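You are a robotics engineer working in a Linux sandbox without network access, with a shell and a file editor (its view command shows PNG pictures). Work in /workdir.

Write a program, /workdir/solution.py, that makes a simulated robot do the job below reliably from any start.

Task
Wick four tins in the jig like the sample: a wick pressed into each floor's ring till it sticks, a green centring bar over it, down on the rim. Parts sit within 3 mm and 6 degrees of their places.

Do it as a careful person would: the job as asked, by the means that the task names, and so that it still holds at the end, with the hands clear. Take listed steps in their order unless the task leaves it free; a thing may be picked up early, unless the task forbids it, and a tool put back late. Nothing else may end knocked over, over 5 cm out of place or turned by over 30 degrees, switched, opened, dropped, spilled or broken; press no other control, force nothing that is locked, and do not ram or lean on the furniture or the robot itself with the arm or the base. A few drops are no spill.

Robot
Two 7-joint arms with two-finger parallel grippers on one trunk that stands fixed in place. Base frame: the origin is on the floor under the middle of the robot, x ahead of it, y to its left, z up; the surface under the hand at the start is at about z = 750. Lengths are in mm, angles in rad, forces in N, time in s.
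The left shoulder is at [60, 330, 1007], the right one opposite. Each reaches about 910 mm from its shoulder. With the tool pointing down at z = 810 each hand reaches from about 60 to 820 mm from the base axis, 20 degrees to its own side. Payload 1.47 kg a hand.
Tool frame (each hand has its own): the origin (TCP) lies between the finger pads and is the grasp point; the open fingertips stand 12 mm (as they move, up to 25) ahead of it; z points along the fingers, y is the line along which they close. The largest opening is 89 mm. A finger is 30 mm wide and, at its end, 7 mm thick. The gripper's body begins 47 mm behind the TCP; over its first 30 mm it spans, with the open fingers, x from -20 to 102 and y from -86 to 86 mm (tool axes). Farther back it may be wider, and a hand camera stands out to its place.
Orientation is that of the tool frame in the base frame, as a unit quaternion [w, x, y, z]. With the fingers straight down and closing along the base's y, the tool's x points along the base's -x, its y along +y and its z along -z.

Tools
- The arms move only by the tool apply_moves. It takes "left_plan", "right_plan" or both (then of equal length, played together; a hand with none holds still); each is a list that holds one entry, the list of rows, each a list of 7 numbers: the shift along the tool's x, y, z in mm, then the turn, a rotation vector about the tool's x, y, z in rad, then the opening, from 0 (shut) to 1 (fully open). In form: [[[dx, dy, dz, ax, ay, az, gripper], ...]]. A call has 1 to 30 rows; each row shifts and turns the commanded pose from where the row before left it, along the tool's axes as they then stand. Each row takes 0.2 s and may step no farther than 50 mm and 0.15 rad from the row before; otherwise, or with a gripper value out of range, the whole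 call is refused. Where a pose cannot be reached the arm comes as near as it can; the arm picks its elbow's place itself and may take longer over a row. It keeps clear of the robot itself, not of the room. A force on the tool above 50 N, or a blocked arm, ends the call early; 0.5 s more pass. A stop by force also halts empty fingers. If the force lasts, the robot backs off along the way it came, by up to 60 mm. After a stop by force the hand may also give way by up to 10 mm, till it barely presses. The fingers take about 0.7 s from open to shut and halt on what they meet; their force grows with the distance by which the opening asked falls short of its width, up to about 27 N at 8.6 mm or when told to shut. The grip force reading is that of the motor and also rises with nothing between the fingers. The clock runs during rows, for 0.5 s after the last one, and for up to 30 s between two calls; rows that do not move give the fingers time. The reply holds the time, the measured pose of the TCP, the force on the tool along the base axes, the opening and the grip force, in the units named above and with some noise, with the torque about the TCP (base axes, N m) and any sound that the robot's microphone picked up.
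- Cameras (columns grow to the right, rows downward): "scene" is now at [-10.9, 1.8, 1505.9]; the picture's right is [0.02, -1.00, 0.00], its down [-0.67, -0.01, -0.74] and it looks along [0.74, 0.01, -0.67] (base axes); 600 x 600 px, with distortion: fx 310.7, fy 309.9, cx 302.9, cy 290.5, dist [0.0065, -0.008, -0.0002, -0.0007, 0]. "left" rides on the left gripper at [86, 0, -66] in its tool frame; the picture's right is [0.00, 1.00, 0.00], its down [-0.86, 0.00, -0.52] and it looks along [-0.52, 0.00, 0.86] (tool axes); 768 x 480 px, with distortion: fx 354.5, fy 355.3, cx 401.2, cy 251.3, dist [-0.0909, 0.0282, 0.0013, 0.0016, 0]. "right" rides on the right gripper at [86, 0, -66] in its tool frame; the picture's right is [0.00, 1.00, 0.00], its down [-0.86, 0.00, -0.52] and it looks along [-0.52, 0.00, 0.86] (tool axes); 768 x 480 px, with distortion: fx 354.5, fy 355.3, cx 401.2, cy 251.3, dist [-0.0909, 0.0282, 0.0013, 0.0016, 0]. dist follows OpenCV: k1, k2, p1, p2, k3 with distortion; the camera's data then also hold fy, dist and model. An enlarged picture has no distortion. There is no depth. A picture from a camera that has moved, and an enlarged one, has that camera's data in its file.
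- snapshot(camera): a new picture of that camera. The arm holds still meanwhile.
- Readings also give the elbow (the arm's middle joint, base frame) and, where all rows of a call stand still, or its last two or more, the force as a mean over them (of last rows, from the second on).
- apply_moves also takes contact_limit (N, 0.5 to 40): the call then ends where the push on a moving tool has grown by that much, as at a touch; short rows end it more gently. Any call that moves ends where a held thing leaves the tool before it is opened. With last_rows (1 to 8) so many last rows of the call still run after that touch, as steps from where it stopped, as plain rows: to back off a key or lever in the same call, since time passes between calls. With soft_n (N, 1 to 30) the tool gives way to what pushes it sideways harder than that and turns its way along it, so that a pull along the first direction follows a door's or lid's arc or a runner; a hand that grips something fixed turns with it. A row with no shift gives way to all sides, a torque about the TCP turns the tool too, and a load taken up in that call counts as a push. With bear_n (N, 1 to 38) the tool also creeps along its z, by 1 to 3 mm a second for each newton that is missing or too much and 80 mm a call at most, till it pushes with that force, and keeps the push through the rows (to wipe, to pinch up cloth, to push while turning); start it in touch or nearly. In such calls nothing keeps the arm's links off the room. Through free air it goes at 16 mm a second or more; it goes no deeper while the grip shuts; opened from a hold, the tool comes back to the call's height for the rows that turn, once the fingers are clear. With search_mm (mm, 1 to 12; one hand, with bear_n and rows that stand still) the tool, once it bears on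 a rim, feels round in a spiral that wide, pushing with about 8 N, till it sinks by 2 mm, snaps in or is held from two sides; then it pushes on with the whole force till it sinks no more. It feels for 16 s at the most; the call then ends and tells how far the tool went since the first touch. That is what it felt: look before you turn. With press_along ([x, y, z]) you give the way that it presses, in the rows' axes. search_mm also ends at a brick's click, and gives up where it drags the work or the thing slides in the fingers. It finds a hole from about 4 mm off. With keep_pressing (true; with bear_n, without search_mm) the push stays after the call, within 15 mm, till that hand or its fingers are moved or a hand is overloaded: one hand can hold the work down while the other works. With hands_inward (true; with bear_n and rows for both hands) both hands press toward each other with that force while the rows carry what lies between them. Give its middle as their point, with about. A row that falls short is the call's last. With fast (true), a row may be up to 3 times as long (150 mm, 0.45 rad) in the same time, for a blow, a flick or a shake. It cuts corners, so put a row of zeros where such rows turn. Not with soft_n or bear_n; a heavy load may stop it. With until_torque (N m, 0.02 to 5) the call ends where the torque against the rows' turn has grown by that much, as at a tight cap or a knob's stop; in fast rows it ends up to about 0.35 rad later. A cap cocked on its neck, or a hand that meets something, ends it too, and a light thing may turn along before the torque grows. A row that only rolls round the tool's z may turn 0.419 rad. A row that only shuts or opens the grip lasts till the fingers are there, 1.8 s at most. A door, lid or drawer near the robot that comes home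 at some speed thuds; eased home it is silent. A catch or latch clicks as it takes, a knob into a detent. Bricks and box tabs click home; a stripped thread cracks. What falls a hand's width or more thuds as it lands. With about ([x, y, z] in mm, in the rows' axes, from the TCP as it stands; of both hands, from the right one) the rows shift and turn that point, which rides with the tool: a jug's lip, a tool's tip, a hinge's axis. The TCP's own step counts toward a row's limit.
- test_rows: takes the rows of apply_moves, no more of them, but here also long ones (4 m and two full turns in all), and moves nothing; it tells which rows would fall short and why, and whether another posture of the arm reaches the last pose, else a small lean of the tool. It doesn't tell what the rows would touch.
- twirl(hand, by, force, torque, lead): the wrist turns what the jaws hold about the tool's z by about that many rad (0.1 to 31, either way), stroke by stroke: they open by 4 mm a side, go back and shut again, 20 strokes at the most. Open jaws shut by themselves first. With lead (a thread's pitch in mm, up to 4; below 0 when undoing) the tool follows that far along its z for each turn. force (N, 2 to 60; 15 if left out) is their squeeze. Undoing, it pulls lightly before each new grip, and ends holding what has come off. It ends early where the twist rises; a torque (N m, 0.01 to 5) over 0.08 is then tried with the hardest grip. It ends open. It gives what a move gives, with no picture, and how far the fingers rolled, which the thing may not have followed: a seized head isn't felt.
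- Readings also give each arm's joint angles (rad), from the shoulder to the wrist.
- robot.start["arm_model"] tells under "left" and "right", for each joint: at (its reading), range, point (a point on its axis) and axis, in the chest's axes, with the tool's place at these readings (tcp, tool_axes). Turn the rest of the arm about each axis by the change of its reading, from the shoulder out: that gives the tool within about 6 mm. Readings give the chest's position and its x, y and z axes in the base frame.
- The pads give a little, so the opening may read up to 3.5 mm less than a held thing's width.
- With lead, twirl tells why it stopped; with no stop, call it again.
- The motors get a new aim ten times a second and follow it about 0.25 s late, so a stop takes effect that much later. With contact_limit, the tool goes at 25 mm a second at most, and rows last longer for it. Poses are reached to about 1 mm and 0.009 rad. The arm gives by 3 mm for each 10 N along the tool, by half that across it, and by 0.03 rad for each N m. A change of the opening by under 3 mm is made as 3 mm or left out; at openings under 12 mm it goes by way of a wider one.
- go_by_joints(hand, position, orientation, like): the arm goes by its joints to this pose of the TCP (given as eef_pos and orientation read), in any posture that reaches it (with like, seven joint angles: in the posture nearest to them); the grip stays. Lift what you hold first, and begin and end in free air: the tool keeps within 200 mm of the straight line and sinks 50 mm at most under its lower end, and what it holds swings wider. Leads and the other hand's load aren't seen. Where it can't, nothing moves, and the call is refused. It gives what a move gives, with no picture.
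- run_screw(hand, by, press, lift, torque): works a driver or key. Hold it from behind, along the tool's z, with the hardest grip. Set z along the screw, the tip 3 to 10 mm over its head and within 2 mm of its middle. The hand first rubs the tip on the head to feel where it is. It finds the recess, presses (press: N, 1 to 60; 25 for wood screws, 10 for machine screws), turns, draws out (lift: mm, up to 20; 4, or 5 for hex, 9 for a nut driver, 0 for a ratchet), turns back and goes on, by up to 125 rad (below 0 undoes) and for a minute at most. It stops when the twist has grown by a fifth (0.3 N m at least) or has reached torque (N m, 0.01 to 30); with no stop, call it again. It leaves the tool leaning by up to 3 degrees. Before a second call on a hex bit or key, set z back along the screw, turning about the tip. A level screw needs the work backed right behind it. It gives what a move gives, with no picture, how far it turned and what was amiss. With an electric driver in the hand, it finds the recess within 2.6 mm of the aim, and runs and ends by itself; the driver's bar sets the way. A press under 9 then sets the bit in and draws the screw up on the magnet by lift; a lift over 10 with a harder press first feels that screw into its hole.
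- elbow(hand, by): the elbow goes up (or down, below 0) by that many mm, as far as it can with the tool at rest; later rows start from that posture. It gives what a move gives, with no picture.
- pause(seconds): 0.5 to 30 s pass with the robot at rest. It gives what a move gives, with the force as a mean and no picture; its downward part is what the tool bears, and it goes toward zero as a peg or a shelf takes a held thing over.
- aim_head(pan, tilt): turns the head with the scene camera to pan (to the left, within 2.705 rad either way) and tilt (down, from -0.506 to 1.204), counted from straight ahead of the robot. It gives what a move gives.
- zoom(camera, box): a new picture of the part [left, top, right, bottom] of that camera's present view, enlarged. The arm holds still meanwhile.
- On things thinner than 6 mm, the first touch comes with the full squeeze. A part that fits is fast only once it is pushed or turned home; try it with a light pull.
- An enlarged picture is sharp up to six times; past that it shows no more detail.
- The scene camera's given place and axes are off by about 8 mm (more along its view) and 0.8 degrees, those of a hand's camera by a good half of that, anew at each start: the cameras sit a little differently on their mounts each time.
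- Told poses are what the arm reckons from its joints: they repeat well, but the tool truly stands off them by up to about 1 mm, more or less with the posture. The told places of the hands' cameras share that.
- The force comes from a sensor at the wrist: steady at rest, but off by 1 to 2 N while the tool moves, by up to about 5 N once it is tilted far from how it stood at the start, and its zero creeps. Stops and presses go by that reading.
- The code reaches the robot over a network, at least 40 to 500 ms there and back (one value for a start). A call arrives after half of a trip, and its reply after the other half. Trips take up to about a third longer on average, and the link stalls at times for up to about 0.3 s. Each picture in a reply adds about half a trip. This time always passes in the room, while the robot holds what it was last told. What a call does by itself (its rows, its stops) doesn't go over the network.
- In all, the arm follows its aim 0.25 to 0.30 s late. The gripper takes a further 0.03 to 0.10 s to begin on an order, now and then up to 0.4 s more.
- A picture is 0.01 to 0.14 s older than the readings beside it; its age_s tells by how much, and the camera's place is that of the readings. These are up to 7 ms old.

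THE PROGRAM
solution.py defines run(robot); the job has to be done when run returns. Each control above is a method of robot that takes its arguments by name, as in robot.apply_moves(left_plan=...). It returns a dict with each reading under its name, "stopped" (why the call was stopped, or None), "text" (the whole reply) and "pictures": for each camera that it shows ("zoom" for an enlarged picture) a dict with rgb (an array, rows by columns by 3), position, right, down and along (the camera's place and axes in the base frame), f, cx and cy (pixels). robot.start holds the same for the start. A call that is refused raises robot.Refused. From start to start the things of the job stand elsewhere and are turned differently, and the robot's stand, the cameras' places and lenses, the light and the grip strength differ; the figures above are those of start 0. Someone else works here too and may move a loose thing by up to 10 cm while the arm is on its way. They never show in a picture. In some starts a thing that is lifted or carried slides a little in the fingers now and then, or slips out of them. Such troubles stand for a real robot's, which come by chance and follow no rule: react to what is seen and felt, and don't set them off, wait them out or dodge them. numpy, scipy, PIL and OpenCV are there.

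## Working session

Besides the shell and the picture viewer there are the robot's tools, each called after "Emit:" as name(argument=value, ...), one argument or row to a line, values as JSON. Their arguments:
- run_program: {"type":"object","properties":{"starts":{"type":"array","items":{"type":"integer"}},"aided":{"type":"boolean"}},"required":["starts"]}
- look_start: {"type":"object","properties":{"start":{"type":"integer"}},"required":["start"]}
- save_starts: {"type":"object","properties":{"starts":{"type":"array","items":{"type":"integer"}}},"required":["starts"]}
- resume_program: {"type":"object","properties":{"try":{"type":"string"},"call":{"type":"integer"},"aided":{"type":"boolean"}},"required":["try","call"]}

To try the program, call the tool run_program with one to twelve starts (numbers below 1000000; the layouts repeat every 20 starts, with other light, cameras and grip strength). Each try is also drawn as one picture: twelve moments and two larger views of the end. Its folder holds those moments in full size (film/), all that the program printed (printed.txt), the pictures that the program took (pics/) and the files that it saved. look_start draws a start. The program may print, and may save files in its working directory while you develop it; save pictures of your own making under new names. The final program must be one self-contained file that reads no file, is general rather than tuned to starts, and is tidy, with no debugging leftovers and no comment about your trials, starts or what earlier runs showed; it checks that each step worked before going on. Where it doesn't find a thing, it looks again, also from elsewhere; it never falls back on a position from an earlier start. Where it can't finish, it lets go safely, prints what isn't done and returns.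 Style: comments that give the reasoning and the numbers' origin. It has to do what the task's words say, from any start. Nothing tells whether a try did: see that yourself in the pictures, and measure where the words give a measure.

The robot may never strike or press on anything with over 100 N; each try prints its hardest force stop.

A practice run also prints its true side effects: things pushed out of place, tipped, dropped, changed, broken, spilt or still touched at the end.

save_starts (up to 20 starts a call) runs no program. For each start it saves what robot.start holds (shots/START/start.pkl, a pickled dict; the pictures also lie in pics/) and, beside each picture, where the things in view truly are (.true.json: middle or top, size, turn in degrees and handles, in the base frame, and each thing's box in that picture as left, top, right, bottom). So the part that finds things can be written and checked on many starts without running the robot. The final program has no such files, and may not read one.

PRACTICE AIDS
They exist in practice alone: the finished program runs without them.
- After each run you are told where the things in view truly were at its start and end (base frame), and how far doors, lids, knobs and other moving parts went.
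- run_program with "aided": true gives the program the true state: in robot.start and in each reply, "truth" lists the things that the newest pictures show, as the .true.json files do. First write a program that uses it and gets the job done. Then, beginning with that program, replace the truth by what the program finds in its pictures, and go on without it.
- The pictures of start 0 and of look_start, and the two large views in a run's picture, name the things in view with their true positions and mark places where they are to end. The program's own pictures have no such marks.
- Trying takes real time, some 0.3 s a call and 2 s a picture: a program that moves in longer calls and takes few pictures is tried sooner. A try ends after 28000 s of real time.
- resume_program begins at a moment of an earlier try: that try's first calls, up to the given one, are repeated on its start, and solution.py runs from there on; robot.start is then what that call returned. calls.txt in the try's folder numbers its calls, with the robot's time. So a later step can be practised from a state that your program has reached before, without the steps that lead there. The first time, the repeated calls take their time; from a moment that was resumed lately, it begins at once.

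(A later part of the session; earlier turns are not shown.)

```bash
cd /workdir; sed -n 1,620p solution.py
```

```text
"""Wick four candle tins: tins into the jig, a wick stuck in each ring, a bar over each wick.

The left arm does the work, since it reaches all four pockets; the right arm only brings over
what lies out of the left's reach. Everything is found with the hand cameras. Lengths are in mm
and angles in rad, in the base frame unless said otherwise.
"""
from collections import namedtuple
from contextlib import suppress
from functools import cached_property, lru_cache, partial
from itertools import combinations, product
from operator import itemgetter

import cv2
import numpy as np
from scipy import ndimage
from scipy.signal import fftconvolve
from scipy.spatial.transform import Rotation

# Sizes of the parts, as measured in pictures. Heights count from each part's own foot.
TABLE = 750.                                # first guess; the jig's top then gives the real level
JIG_HALF, JIG_TOP, POCKET_FLOOR = 92.5, 22., 12.
POCKET_PITCH, BORE, MOUTH, CHAMFER = 95., 30., 31.9, 2.6
TIN_RADIUS, RIM_RADIUS, TIN_HEIGHT, TIN_FLOOR = 29., 28.5, 42., 3.
WICK_LENGTH, STICK_WIDTH, TAB_RADIUS, TAB_TOP, PLATE_TOP = 76., 2.4, 6.9, 1.5, 8.
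BAR_HALF, BAR_SIDE, BAR_TOP, BAR_HOLE, BAR_FUNNEL = 38., 9., 16., 2.75, 7.3
BOSS_HALF, BOSS = 25.5, 6.                  # the step under the bar that drops inside the rim

# spacing: the least between two of a kind; play: how far off its place one may sit; topple: the
# tilt from which it still falls back upright; pinches: heights at which it may be held, the best
# first; width: the opening read on it; jaws: the opening to come in with; turn: the hand's turn
# that suits it.
Kind = namedtuple('Kind', 'name height spacing play topple pinches width jaws turn')
TIN = Kind('tin', TIN_HEIGHT, 45., 3., .42, (28.,), 58., 89., .8)
WICK = Kind('wick', WICK_LENGTH, 14., 2., .2, (47., 66., 28.), 2.4, 22., .8)    # at 47 the tips clear the rim
BAR = Kind('bar', BAR_TOP, 17., 2.7, .42, (), 18., 44., 1.9)
ORDER = TIN, WICK, BAR
TALLEST = 100.                              # over the table: wicks in their tins, and the sample's
SPARE = 20.                                 # under a carried part, which may slide down in the grip
PINCH = 18.                                 # ahead of the TCP, 6 mm short of the fingertips

X, Y, UP = np.eye(3)
CAMERA = np.array([86., 0., -66.])          # in the tool frame
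STRAIGHT_DOWN = -.54                        # the lean at which the hand camera looks straight down


class Mishap(Exception):
    """A step did not go as planned: look again, then try again."""


class FellShort(Mishap):
    """A joint came to its end."""


# ---------------------------------------------------------------------------------- geometry

def rot(v):
    return Rotation.from_rotvec(v).as_matrix()


def rotvec(R):
    return Rotation.from_matrix(R).as_rotvec()


def unit(v):
    return v / np.maximum(np.linalg.norm(v, axis=-1, keepdims=True), 1e-9)


def wrap(angle, period=2 * np.pi):
    return (angle + period / 2) % period - period / 2


def heading(angle):
    return np.array([np.cos(angle), np.sin(angle), 0.])


def bearing(v):
    return np.arctan2(v[1], v[0])


def at(p, z):
    return np.array([p[0], p[1], z], float)


def apart(a, b):
    """Distance in plan."""
    return np.hypot(a[0] - b[0], a[1] - b[1])


def swing_onto(a, b):
    """The least rotation that takes the unit vector a to b."""
    axis = np.cross(a, b)
    return rot(unit(axis) * np.arctan2(np.linalg.norm(axis), a @ b))


def attitude(yaw, lean=0.):
    """Tool axes. At yaw 0 the camera is on the robot's side; a positive lean dips that side."""
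    return rot(yaw * UP) @ np.diag([-1., 1., -1.]) @ rot(-lean * Y)


def yaw_and_lean(R):
    yaw = np.arctan2(-R[0, 1], R[1, 1])
    return yaw, np.arctan2(R[:, 2] @ heading(yaw), -R[2, 2])


class Pose:
    """A frame. A part's lies in the middle of its foot, with z its axis and x along a bar."""

    def __init__(self, p, R=np.eye(3)):
        self.p, self.R = np.asarray(p, float), R

    def __call__(self, points):
        return self.p + np.asarray(points) @ self.R.T

    def __mul__(self, other):
        return Pose(self(other.p), self.R @ other.R)

    def inverse(self):
        return Pose(-self.R.T @ self.p, self.R.T)

    def moved(self, shift, turn=(0., 0., 0.), pivot=None):
        pivot, Q = self.p if pivot is None else pivot, rot(turn)
        return Pose(pivot + Q @ (self.p - pivot) + shift, Q @ self.R)

    @property
    def yaw(self):
        return bearing(self.R[:, 0])

    @property
    def tilt(self):
        return np.arccos(np.clip(self.R[2, 2], -1, 1))


@lru_cache
def finger_boxes(opening):
    """Corners of three boxes per finger in the tool frame: 30 mm wide and 7 mm thick at the end, as
    the robot's data say, and thicker farther back. The tips advance as the jaws shut."""
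    tip, w = np.interp(opening, [0, 18, 58, 75, 89], [24.5, 25.4, 21.5, 17.5, 12.5]), opening / 2
    spans = [((-15, 15), (w, w + 7.5), (tip - 22, tip)),
             ((-15, 15), (w, w + 15), (tip - 48, tip - 8)),
             ((-20, 20), (w - 4, w + 32), (-60, tip - 42))]
    return [np.array(list(product(*span))) * [1, side, 1] for span in spans for side in (1, -1)]


@lru_cache
def hull_points(kind):
    """Points round a part, in its own frame."""
    ring = np.array([heading(a) for a in np.arange(12) * np.pi / 6])
    if kind is TIN:
        return np.concatenate([TIN_RADIUS * ring + z * UP for z in (0, TIN_HEIGHT)] + [[0 * UP]])
    if kind is WICK:
        return np.concatenate([TAB_RADIUS * ring, np.linspace(0, WICK_LENGTH, 8)[:, None] * UP])
    sides = (-BAR_SIDE, BAR_SIDE)
    return np.array([*product(np.linspace(-BAR_HALF, BAR_HALF, 7), sides, (BOSS, BAR_TOP)),
                     *product(np.linspace(-BOSS_HALF, BOSS_HALF, 5), sides, [0])])


class Part:
    def __init__(self, kind, pose, score=1.):
        self.kind, self.pose, self.score = kind, pose, score

    @property
    def points(self):
        return self.pose(hull_points(self.kind))

    @property
    def middle(self):
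        return self.pose(self.kind.height / 2 * UP)

    @property
    def lies_flat(self):
        return self.kind is WICK and self.pose.tilt > 1.4


# ------------------------------------------------------------------------- measuring by edges

# Colours are handled as logarithms, so that a step across an edge does not depend on the light:
# brightness, red over blue (table and wood against metal), green over the other two.
LIGHT, WARM, LIME = np.eye(3)
ANY = np.full(3, np.nan)                    # an edge of whatever colours
PAIR = np.zeros(3)                          # two such edges, a wick's stick apart

Edges = namedtuple('Edges', 'points out along cue')     # cue: what may rise outward across the edge


class View:
    """A hand camera's picture. `fix` corrects the camera's seat: shift and turn, in tool axes."""

    def __init__(self, picture, tool, opening, fix):
        self.told, self.tool, self.rims = picture, tool, []
        smooth = cv2.GaussianBlur(picture['rgb'].astype(np.float32), (0, 0), .7)
        r, g, b = np.log(smooth + 12).transpose(2, 0, 1)        # 12 keeps the darks' grain small
        self.colour = np.dstack([(r + g + b) / 3, r - b, 2 * g - r - b])
        self.clear = np.zeros(r.shape, np.uint8)
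        self.clear[2:-2, 2:-2] = 1
        self.correct(fix)
        margin = 1. if np.any(fix) else 5.
        for box in finger_boxes(opening):
            self.hide(tool(box + margin * np.sign(box - box.mean(0))))

    def correct(self, fix):
        told, R = self.told, self.tool.R
        self.origin = np.asarray(told['position']) + R @ fix[:3]
        self.axes = np.array([told['right'], told['down'], told['along']]) @ rot(R @ fix[3:]).T

    def hide(self, points):
        """Leaves out of account what the hull of these points covers."""
        corners = np.clip(self.project(points), -1e4, 1e4).astype(np.int32)
        cv2.fillConvexPoly(self.clear, cv2.convexHull(corners), 0)

    def project(self, points):
        told = self.told
        q = (points - self.origin) @ self.axes.T
        depth = np.maximum(q[..., 2], 1.)
        x, y = q[..., 0] / depth, q[..., 1] / depth
        if told.get('dist') is not None:
            k1, k2, p1, p2, k3 = told['dist']
            r2 = np.minimum(x * x + y * y, 2.5)         # the lens model ends with the picture
            k = 1 + r2 * (k1 + r2 * (k2 + r2 * k3))
            x, y = (x * k + 2 * p1 * x * y + p2 * (r2 + 2 * x * x),
                    y * k + p1 * (r2 + 2 * y * y) + 2 * p2 * x * y)
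        return np.stack([told['f'] * x + told['cx'], told.get('fy', told['f']) * y + told['cy']], -1)

    def rays(self, uv):
        told = self.told
        lens = np.array([[told['f'], 0, told['cx']], [0, told.get('fy', told['f']), told['cy']], [0, 0, 1]])
        flat = cv2.undistortPoints(uv[:, None].astype(float), lens, np.array(told['dist'], float))[:, 0]
        return np.c_[flat, np.ones(len(uv))] @ self.axes

    @cached_property
    def lines(self):
        """Thin cream lines: per pixel a vector of their contrast, at twice their angle."""
        total = 0
        for angle in np.arange(8) * np.pi / 8:
            left, right = (self.colour - cv2.warpAffine(self.colour, np.c_[np.eye(2), 3 * heading(angle + side)[:2]],
                                                        self.clear.shape[::-1], borderMode=cv2.BORDER_REPLICATE)
                           for side in (np.pi / 2, -np.pi / 2))
            total += np.sqrt(np.maximum(np.sum(left * right, 2), 0))[..., None] * heading(2 * angle)[:2] / 2
        light, warm, lime = self.colour.transpose(2, 0, 1)
        cream = (light > 4.5) & (np.abs(warm - .4) < .36) & (np.abs(lime - .25) < .35)
        return cv2.GaussianBlur((total * cream[..., None]).astype(np.float32), (0, 0), .8)

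    def read(self, image, uv):
        return cv2.remap(image, uv.astype(np.float32), None, cv2.INTER_LINEAR, borderMode=cv2.BORDER_REPLICATE)

    def pixels(self, uv):
        """Colours at a 2-D array of picture positions, and whether each is in sight."""
        return self.read(self.colour, uv), self.read(self.clear, uv) > 0

    def sample(self, points):
        return self.pixels(self.project(points))

    def sees(self, point):
        return self.sample(point[None, None])[1].all()

    def behind_wall(self, points):
        """Whether the line of sight crosses the wall of one of the upright tins in `rims`."""
        hidden, sight = np.zeros(points.shape[:-1], bool), self.origin - points
        for rim in self.rims:
            low = (points - rim)[..., :2]
            way = sight[..., :2] * np.maximum(rim[2] - points[..., 2:], 0) / sight[..., 2:]
            share = np.clip(-np.sum(low * way, -1) / (np.sum(way * way, -1) + 1e-9), 0, 1)[..., None]
            ends, nearest = np.linalg.norm([low, low + way], axis=-1), np.linalg.norm(low + share * way, axis=-1)
            hidden |= (nearest < RIM_RADIUS) & (ends.max(0) > RIM_RADIUS)
        return hidden

    def pixel_size(self, points):
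        return np.maximum((points - self.origin) @ self.axes[2], 40.) / self.told['f']


def circle(centre, radius, cue, n=60):
    out = np.array([heading(a) for a in np.arange(n) * 2 * np.pi / n])
    return Edges(centre + radius * out, out, np.cross(UP, out), np.tile(cue, (n, 1)))


def straight(middle, out, along, spots, cue):
    return Edges(middle + np.outer(spots, along), *(np.tile(v, (len(spots), 1)) for v in (out, along, cue)))


def join(parts):
    return Edges(*(np.concatenate(column) for column in zip(*parts)))


def placed(outline, pose, eye):
    """The outline of a thing at this pose, in the base frame."""
    edges = outline(pose.inverse()(eye))
    return Edges(pose(edges.points), edges.out @ pose.R.T, edges.along @ pose.R.T, edges.cue)


def only(edges, mask):
    return Edges(*(column[mask] for column in edges))


def facing(edges, eye):
    """Per edge point, the slope by which the eye lies outward of it."""
    sight = eye - edges.points
    return np.sum(sight * edges.out, 1) / np.maximum(sight[:, 2], 1.)


# Each outline gives a part's visible edges in its own frame, for an eye in that frame.

def pocket_centres():
    return np.array([[x, y, 0.] for x, y in product((1, -1), repeat=2)]) * POCKET_PITCH / 2


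def jig_outline(eye, mouths=True, filled=(False,) * 4):
    """The jig's frame is in the middle of its top. Only edges that face away are crisp, but
    a pocket with a tin in it has a dark mouth all round, and no bore to be seen."""
    parts = []
    for k, (centre, full) in enumerate(zip(pocket_centres(), filled)):
        out, along = heading(k * np.pi / 2), heading((k + 1) * np.pi / 2)
        side = straight(out * JIG_HALF, out, along, np.linspace(-72, 72, 24), -LIME)
        bore, mouth = circle(centre - CHAMFER * UP, BORE, LIGHT, 48), circle(centre, MOUTH, LIGHT, 48)
        parts += [only(side, facing(side, eye) < 0), only(bore, (facing(bore, eye) < .7) & (not full)),
                  only(mouth, (facing(mouth, eye) < .3) & mouths | full)]
    return join(parts)


def jig_outline_with(tins, jig):
    filled = [any(apart(centre, tin.pose.p) < 10 for tin in tins) for centre in jig(pocket_centres())]
    return partial(jig_outline, filled=filled)


def mouth_outline(eye):
    """A pocket with a tin in it, from the middle of its floor: the near side shows as a dark arc."""
    mouth = circle((JIG_TOP - POCKET_FLOOR) * UP, MOUTH, LIGHT, 120)
    return only(mouth, mouth.out @ unit(at(eye, 0)) > .1)


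def tin_outline(eye):
    return circle(TIN_HEIGHT * UP, RIM_RADIUS, WARM, 90)


def far_rim_outline(eye):
    """From afar, the lower edge of the grey lip would be taken for the rim's near side."""
    rim = tin_outline(eye)
    return only(rim, facing(rim, eye) < .25)


def shaft_outline(eye, start=52.):
    """The stick's sides from `start` up. Over 52 mm neither a tin nor a bar hides them."""
    return straight(0 * UP, unit(np.cross(UP, eye)), UP, np.linspace(start, WICK_LENGTH - 4, 30), PAIR)


def stick_outline(eye, start=52.):
    near, side = unit(at(eye, 0)), unit(np.cross(UP, eye))
    tip = straight(WICK_LENGTH * UP - STICK_WIDTH / 2 * near, UP - near, side, np.linspace(-.5, .5, 12), ANY)
    return join([shaft_outline(eye, start), tip])


def wick_outline(eye):
    """The tab's near side is left out: there its thickness shows as a second edge."""
    tab = circle(TAB_TOP * UP, TAB_RADIUS, ANY)
    return join([only(tab, tab.out @ unit(at(eye, 0)) < .4), stick_outline(eye, 12.)])


def bar_outline(eye):
    """The silhouette, clear of its round corners, and the hole or the funnel that is in sight."""
    blur = .002 * np.linalg.norm(eye)           # what is dark shows smaller by most of a pixel
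    cue = LIGHT + LIME * (unit(eye)[2] > .87)           # within 30 degrees one may see through the hole
    holes = circle(BAR_TOP * UP, BAR_HOLE - blur, cue, 48), circle(0 * UP, BAR_FUNNEL - blur, LIGHT, 48)
    parts = [hole for hole, way in zip(holes, (UP, -UP)) if unit(eye) @ way > .5]
    half = np.array([BAR_HALF, BAR_SIDE, (BAR_TOP - BOSS) / 2])
    for k, s, t in product((0, 1), (1, -1), (1, -1)):
        a, b, along = s * (Y, X)[k], t * UP, (X, Y)[k]
        centre = (BAR_TOP + BOSS) / 2 * UP + (half - .3 - blur * (t < 0)) * (a + b)     # .3: chamfer
        if ((eye - centre) @ a > 0) != ((eye - centre) @ b > 0):
            edge = straight(centre, a + b, along, np.arange(4 - half[k], half[k] - 3.9, (2.5, 1)[k]), -LIME)
            past_boss = np.abs(edge.points[:, 0]) - BOSS_HALF
            edge.points[(past_boss < 0) & (t < 0), 2] -= BOSS
            parts.append(only(edge, np.abs(past_boss) > 2))
    return join(parts)


OUTLINES = {TIN: tin_outline, WICK: wick_outline, BAR: bar_outline}
FAR_OUTLINES = {**OUTLINES, TIN: far_rim_outline}


def find_edges(view, pose, edges, reach):
    """Seeks the strongest colour step within `reach` mm across each edge point."""
    points = pose(edges.points)
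    uv = view.project(points)
    tangent = unit(view.project(pose(edges.points + .1 * edges.along)) - uv)
    normal = np.stack([tangent[:, 1], -tangent[:, 0]], 1)
    normal *= np.sign(np.sum(normal * (view.project(pose(edges.points + .1 * edges.out)) - uv), 1))[:, None]
    size = view.pixel_size(points)[:, None]
    n, stick = int(np.clip(reach / size.mean(), 2, 80)) + 1, np.round(STICK_WIDTH / size).astype(int)
    offsets = np.arange(-2 * n - stick.max() - 4, 2 * n + stick.max() + 5) / 2      # in pixels
    spots = uv[:, None] + offsets[:, None] * normal[:, None]
    clear = view.pixels(spots)[1]
    profile = np.mean([view.pixels(spots + k * tangent[:, None])[0] for k in (-1.5, 0, 1.5)], 0)
    slope = 2 * ndimage.gaussian_filter1d(profile, 1.6, axis=1, order=1)
    rise, steep = np.max(slope * edges.cue[:, None], 2), np.linalg.norm(slope, axis=2)
    left, right = (np.take_along_axis(steep, (np.arange(len(offsets)) + k) % len(offsets), 1) for k in (-stick, stick))
    rise = np.where(edges.cue.any(1)[:, None], np.where(np.isnan(rise), steep, rise), np.sqrt(left * right))
    rise *= ndimage.minimum_filter1d(clear, 5, axis=1)
    peak = rise * (rise >= ndimage.maximum_filter1d(rise, 3, axis=1)) * (np.abs(offsets) <= n)
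    best = np.clip(np.argmax(peak * (1 - .5 * (offsets / (n + 2)) ** 2), 1), 1, len(offsets) - 2)
    rows = np.arange(len(points))
    a, b, c = (rise[rows, best + k] for k in (-1, 0, 1))
    shift = offsets[best] + np.clip(.25 * (a - c) / np.minimum(a - 2 * b + c, -1e-9), -.5, .5)
    seen = clear[:, len(offsets) // 2] & ~view.behind_wall(points)
    weight = np.clip(peak[rows, best] / .04 - .25, 0, 1) * seen     # grain stays under 0.01 a pixel
    return uv + shift[:, None] * normal, normal * size, weight, seen


def fit(views, outline, place, spread, reaches):
    """Moves place(x) till the outline lies on the pictures' edges, seeking in ever narrower bands.

    `spread` says how far each unknown may be expected to be from zero. Gives x and the support:
    the share of the outline in sight that found an edge. Stray edges make up less than 0.3.
    """
    spread = np.asarray(spread, float)
    x = np.zeros(len(spread))
    for reach in reaches:
        pose = place(x)
        edges = [outline(pose.inverse()(view.origin)) for view in views]
        found = [find_edges(view, pose, e, reach) for view, e in zip(views, edges)]
        weight, seen = (np.concatenate([f[k] for f in found]) for k in (2, 3))

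        def gaps(x):
            pose = place(x)
            return np.concatenate([np.sum((view.project(pose(e.points)) - f[0]) * f[1], 1)
                                   for view, e, f in zip(views, edges, found)])

        scale = max(reach / 5, .15)
        for widen in (3, 2, 1, 1, 1, 1):        # Gauss-Newton, false edges weighed down by degrees
            gap = gaps(x)
            J = np.stack([(gaps(x + d) - gap) * 1e3 for d in np.diag(spread * 1e-3)], 1)
            w = weight / (1 + (gap / (scale * widen)) ** 2) / (4 * scale) ** 2
            x = x - spread * np.linalg.solve(J.T @ (J * w[:, None]) + np.eye(len(x)),
                                             J.T @ (w * gap) + x / spread)
    pixel = np.mean([np.linalg.norm(f[1][0]) for f in found])
    tolerance = max(.35, 1.2 * pixel) + .6 * (len(views) > 1)   # the arm's postures disagree a little
    return x, np.sum(weight * (np.abs(gaps(x)) < tolerance)) / max(seen.sum(), .4 * len(seen))


def fit_flat(views, outline, pose, reaches=(5., 2.5, 1.)):
    """Fits a thing that stands level at a known height."""
    def place(x):
        return pose.moved(at(x, 0), x[2] * UP)
    x, support = fit(views, outline, place, [5, 5, .1], reaches)
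    return place(x), support


def fit_free(views, outline, pose, reaches=(5., 2.5, 1.)):
    def place(x):
        return pose.moved(x[:3], x[3:])
    x, support = fit(views, outline, place, [5, 5, 5, .15, .15, .15], reaches)
    return place(x), support


def calibrate(views, jig, doubt):
    """Fits the jig and the camera's seat together, to views taken with the hand turned all round.

    The seat is off by some 5 mm and half a degree. The faint mouths of the pockets join in only
    at the end, lest they be taken for the bores next to them.
    """
    fix = np.zeros(6)
    for mouths, reaches in ((False, (12., 8., 5., 3.)), (True, (1.5, 1., .7))):
        def place(x):
            for view in views:
                view.correct(fix + x[4:])
            return jig.moved(x[:3], x[3] * UP)
        x, support = fit(views, lambda eye: jig_outline(eye, mouths), place,
                         [doubt, doubt, doubt / 3, doubt / 200, 5, 5, 5, .01, .01, .01], reaches)
        jig, fix = place(x), fix + x[4:]
    return jig, fix, support


# ---------------------------------------------------------------------------- finding things

AREA = np.array([[-330., -560.], [200., 560.]])         # round the jig's middle
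SAMPLE_PLACE, SAMPLE_HALF = np.array([200., 75., 0.]), np.array([65., 170.])   # its strip behind the jig
SURE, LEAST = .62, .5                       # scores: look-alikes stay under the second


class Plan:
    """Resamples pictures onto a level grid, on which a part has its true size and shape."""

    def __init__(self, views, low, high, step=1.5):
        self.views, self.step = views, step
        x, y = np.mgrid[low[0]:high[0]:step, low[1]:high[1]:step]
        self.grid = np.dstack([x, y, 0 * x]).astype(np.float32)

    def layers(self, z):
        return [view.sample(self.grid + z * UP) for view in self.views]

    def offsets(self, radius):
        n = int(radius / self.step)
        return np.mgrid[-n:n + 1, -n:n + 1] * self.step

    def pool(self, layers, measure):
        """The sum of a measure of colour over the views that see each cell, and their number."""
        return sum(measure(colour) * clear for colour, clear in layers), sum(1. * clear for _, clear in layers)

    def mean(self, pooled, kernel):
        kernel = kernel / np.abs(kernel).sum()
        total, seen = fftconvolve(pooled[0], kernel, 'same').real, fftconvolve(pooled[1], np.abs(kernel), 'same')
        return total / np.maximum(seen, .7)

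    def contrast(self, layers, cue, disc, ring):
        """By how much the cue is greater in a ring round each cell than in a disc on it."""
        pooled, r = self.pool(layers, lambda colour: colour @ cue), np.hypot(*self.offsets(ring[1]))
        return self.mean(pooled, 1. * ((r >= ring[0]) & (r <= ring[1]))) - self.mean(pooled, 1. * (r <= disc))

    def roundness(self, layers, radius, blur=1.5):
        """How well the edges round each cell run along a circle of this radius, from -1 to 1."""
        def direction(colour):
            slope = cv2.Sobel(colour, cv2.CV_32F, 0, 1) + 1j * cv2.Sobel(colour, cv2.CV_32F, 1, 0)
            doubled = (slope / 8) ** 2 @ np.ones(3, np.float32)     # squared: the step's sign drops out
            return doubled / (np.abs(doubled) + .03 ** 2)
        x, y = self.offsets(radius + 3 * blur)
        kernel = np.exp(-.5 * ((np.hypot(x, y) - radius) / blur) ** 2 - 2j * np.arctan2(y, x))
        return self.mean(self.pool(layers, direction), kernel)

    def peaks(self, score, least, spacing, z, yaws=0.):
        """The score's peaks, each with its pose."""
        score, yaws, found = score.copy(), yaws + 0 * score, []
        while score.max() > least and len(found) < 12:
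            cell = np.unravel_index(np.argmax(score), score.shape)
            found.append((score[cell], Pose(self.grid[cell] + z * UP, rot(yaws[cell] * UP))))
            score[np.linalg.norm(self.grid - self.grid[cell], axis=2) < spacing] = -1
        return found


def find_jig(plan, table):
    """Four circles on a square: empty pockets, or the rims of tins in them."""
    z = table + JIG_TOP
    rings = np.maximum(plan.roundness(plan.layers(z), (BORE + MOUTH) / 2, 2.),
                       plan.roundness(plan.layers(table + POCKET_FLOOR + TIN_HEIGHT), RIM_RADIUS, 2.))
    yaws = np.radians(np.arange(-45, 45, 2))
    scores = np.array([np.min([ndimage.shift(rings, -(rot(yaw * UP) @ c)[:2] / plan.step, order=0)
                               for c in pocket_centres()], 0) for yaw in yaws])
    return [pose for _, pose in plan.peaks(scores.max(0), .15, 150, z, yaws[scores.argmax(0)])[:1]]


def spot_tins(plan, foot):
    """Rims that are greyer inside than their surroundings, and not black like the dishes."""
    layers = plan.layers(foot + TIN_HEIGHT)
    grey, dark = (plan.contrast(layers, cue, 24, (33, 42)) for cue in (WARM, LIGHT))
    return plan.peaks(plan.roundness(layers, RIM_RADIUS) * (grey > .12) * (dark < .8), .25, 45, foot)


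def spot_tabs(plan, foot):
    """Grey discs on the yellow plate, on the table or on wood."""
    layers = plan.layers(foot + TAB_TOP)
    grey = plan.contrast(layers, WARM, 6, (9, 13))
    return plan.peaks(plan.roundness(layers, TAB_RADIUS, 1.) * np.clip(grey / .15, 0, 1), .2, 14, foot)


def spot_bars(plan, foot):
    """Green rectangles of the bar's size with no green round them."""
    green = plan.pool(plan.layers(foot + BAR_TOP - 4), lambda c: np.clip((c @ (LIME - WARM) - .25) / .3, 0, 1))
    x, y = plan.offsets(BAR_HALF + 14)
    share, yaws, scores = green[0] / np.maximum(green[1], 1), np.radians(np.arange(0, 180, 7.5)), []
    for yaw in yaws:
        outside = np.maximum(np.abs(x * np.cos(yaw) + y * np.sin(yaw)) - BAR_HALF,
                             np.abs(y * np.cos(yaw) - x * np.sin(yaw)) - BAR_SIDE)
        inside, fringe = outside < 0, np.abs(outside - 4) < 4
        scores.append(cv2.filter2D(share, -1, inside / inside.sum() - fringe / fringe.sum()))
    return plan.peaks(np.max(scores, 0), .3, 25, foot, yaws[np.argmax(scores, 0)])


def stick_evidence(views, middles, axes, spots):
    """How much it looks like a stick at the spots along each of some lines, from 0 to 1."""
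    points = middles[:, None] + spots[:, None] * axes[:, None]
    total, count = 0, 0
    for view in views:
        uv = view.project(points).astype(np.float32)
        run = (uv[:, -1] - uv[:, 0]) @ [1, 1j]
        lines, clear = view.read(view.lines, uv), view.read(view.clear, uv) > 0
        clear[clear] = ~view.behind_wall(points[clear])
        along = (lines @ [1, 1j] * np.exp(-2j * np.angle(run))[:, None]).real
        weight = clear * np.clip(np.abs(run) / np.ptp(spots) * 3, 0, 1)[:, None]    # end-on, it is a dot
        total, count = total + weight * np.clip(along / .12 - .15, 0, 1), count + weight
    return total / (count + .5)


def spot_sticks(views, table):
    """Wicks that lie anyhow. A thin cream line in one picture is swept through the heights at
    which its ends could be, till it falls on such a line in the other pictures too."""
    heights = table + np.array(list(product(np.arange(1, 100, 3.), repeat=2))).T[..., None]
    found = []
    for view in views:
        strong = (np.linalg.norm(view.lines, axis=2) > .1).astype(np.uint8) * view.clear
        segments = cv2.HoughLinesP(strong, 1, np.pi / 180, 40, minLineLength=30, maxLineGap=3)
        for ends in [] if segments is None else segments.reshape(-1, 2, 2):
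            rays = view.rays(ends)[:, None]
            a, b = view.origin + rays * (heights - view.origin[2]) / rays[..., 2:]
            fits = np.linalg.norm(b - a, axis=1) < WICK_LENGTH + 5
            if fits.any():
                middles, axes = (a + b)[fits] / 2, unit(b - a)[fits]
                score = stick_evidence(views, middles, axes, np.linspace(-24, 24, 7)).mean(1)
                found += [(score.max(), middles[score.argmax()], axes[score.argmax()])]
    spots, poses = np.arange(-100., 101), []
    template = np.r_[np.ones(46), np.full(20, 2.), np.full(10, -3.)] / 86       # foot + 10 to past the tip
    for _, middle, axis in (line for line in found if line[0] > .25):
        for axis in (axis, -axis):
            score = np.correlate(stick_evidence(views, middle[None], axis[None], spots)[0], template)
            poses.append((score.max(), Pose(middle + (spots[score.argmax()] - 10) * axis, swing_onto(UP, axis))))
    return poses


# Per kind: its search, and the heights over the table at which it stands off the jig and on it.
SEARCHES = {TIN: (spot_tins, [0], [POCKET_FLOOR, JIG_TOP]),
            WICK: (spot_tabs, [0, PLATE_TOP], [POCKET_FLOOR, POCKET_FLOOR + TIN_FLOOR, JIG_TOP]),
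            BAR: (spot_bars, [0, PLATE_TOP], [JIG_TOP, 35, POCKET_FLOOR + TIN_HEIGHT - BOSS])}


class Stock:
    """Finds the parts in pictures from above: the four of each kind that fit the pictures best."""

    def __init__(self, views, jig):
        self.views, self.jig, self.table = views, jig, jig.p[2] - JIG_TOP
        self.plan, self.parts = Plan(views, jig.p[:2] + AREA[0], jig.p[:2] + AREA[1]), []
        for view in views:
            view.rims = []
        for kind in ORDER:
            self.parts += [part for part in self.find(kind)[:4] if part.score > LEAST]
            for view in views:
```

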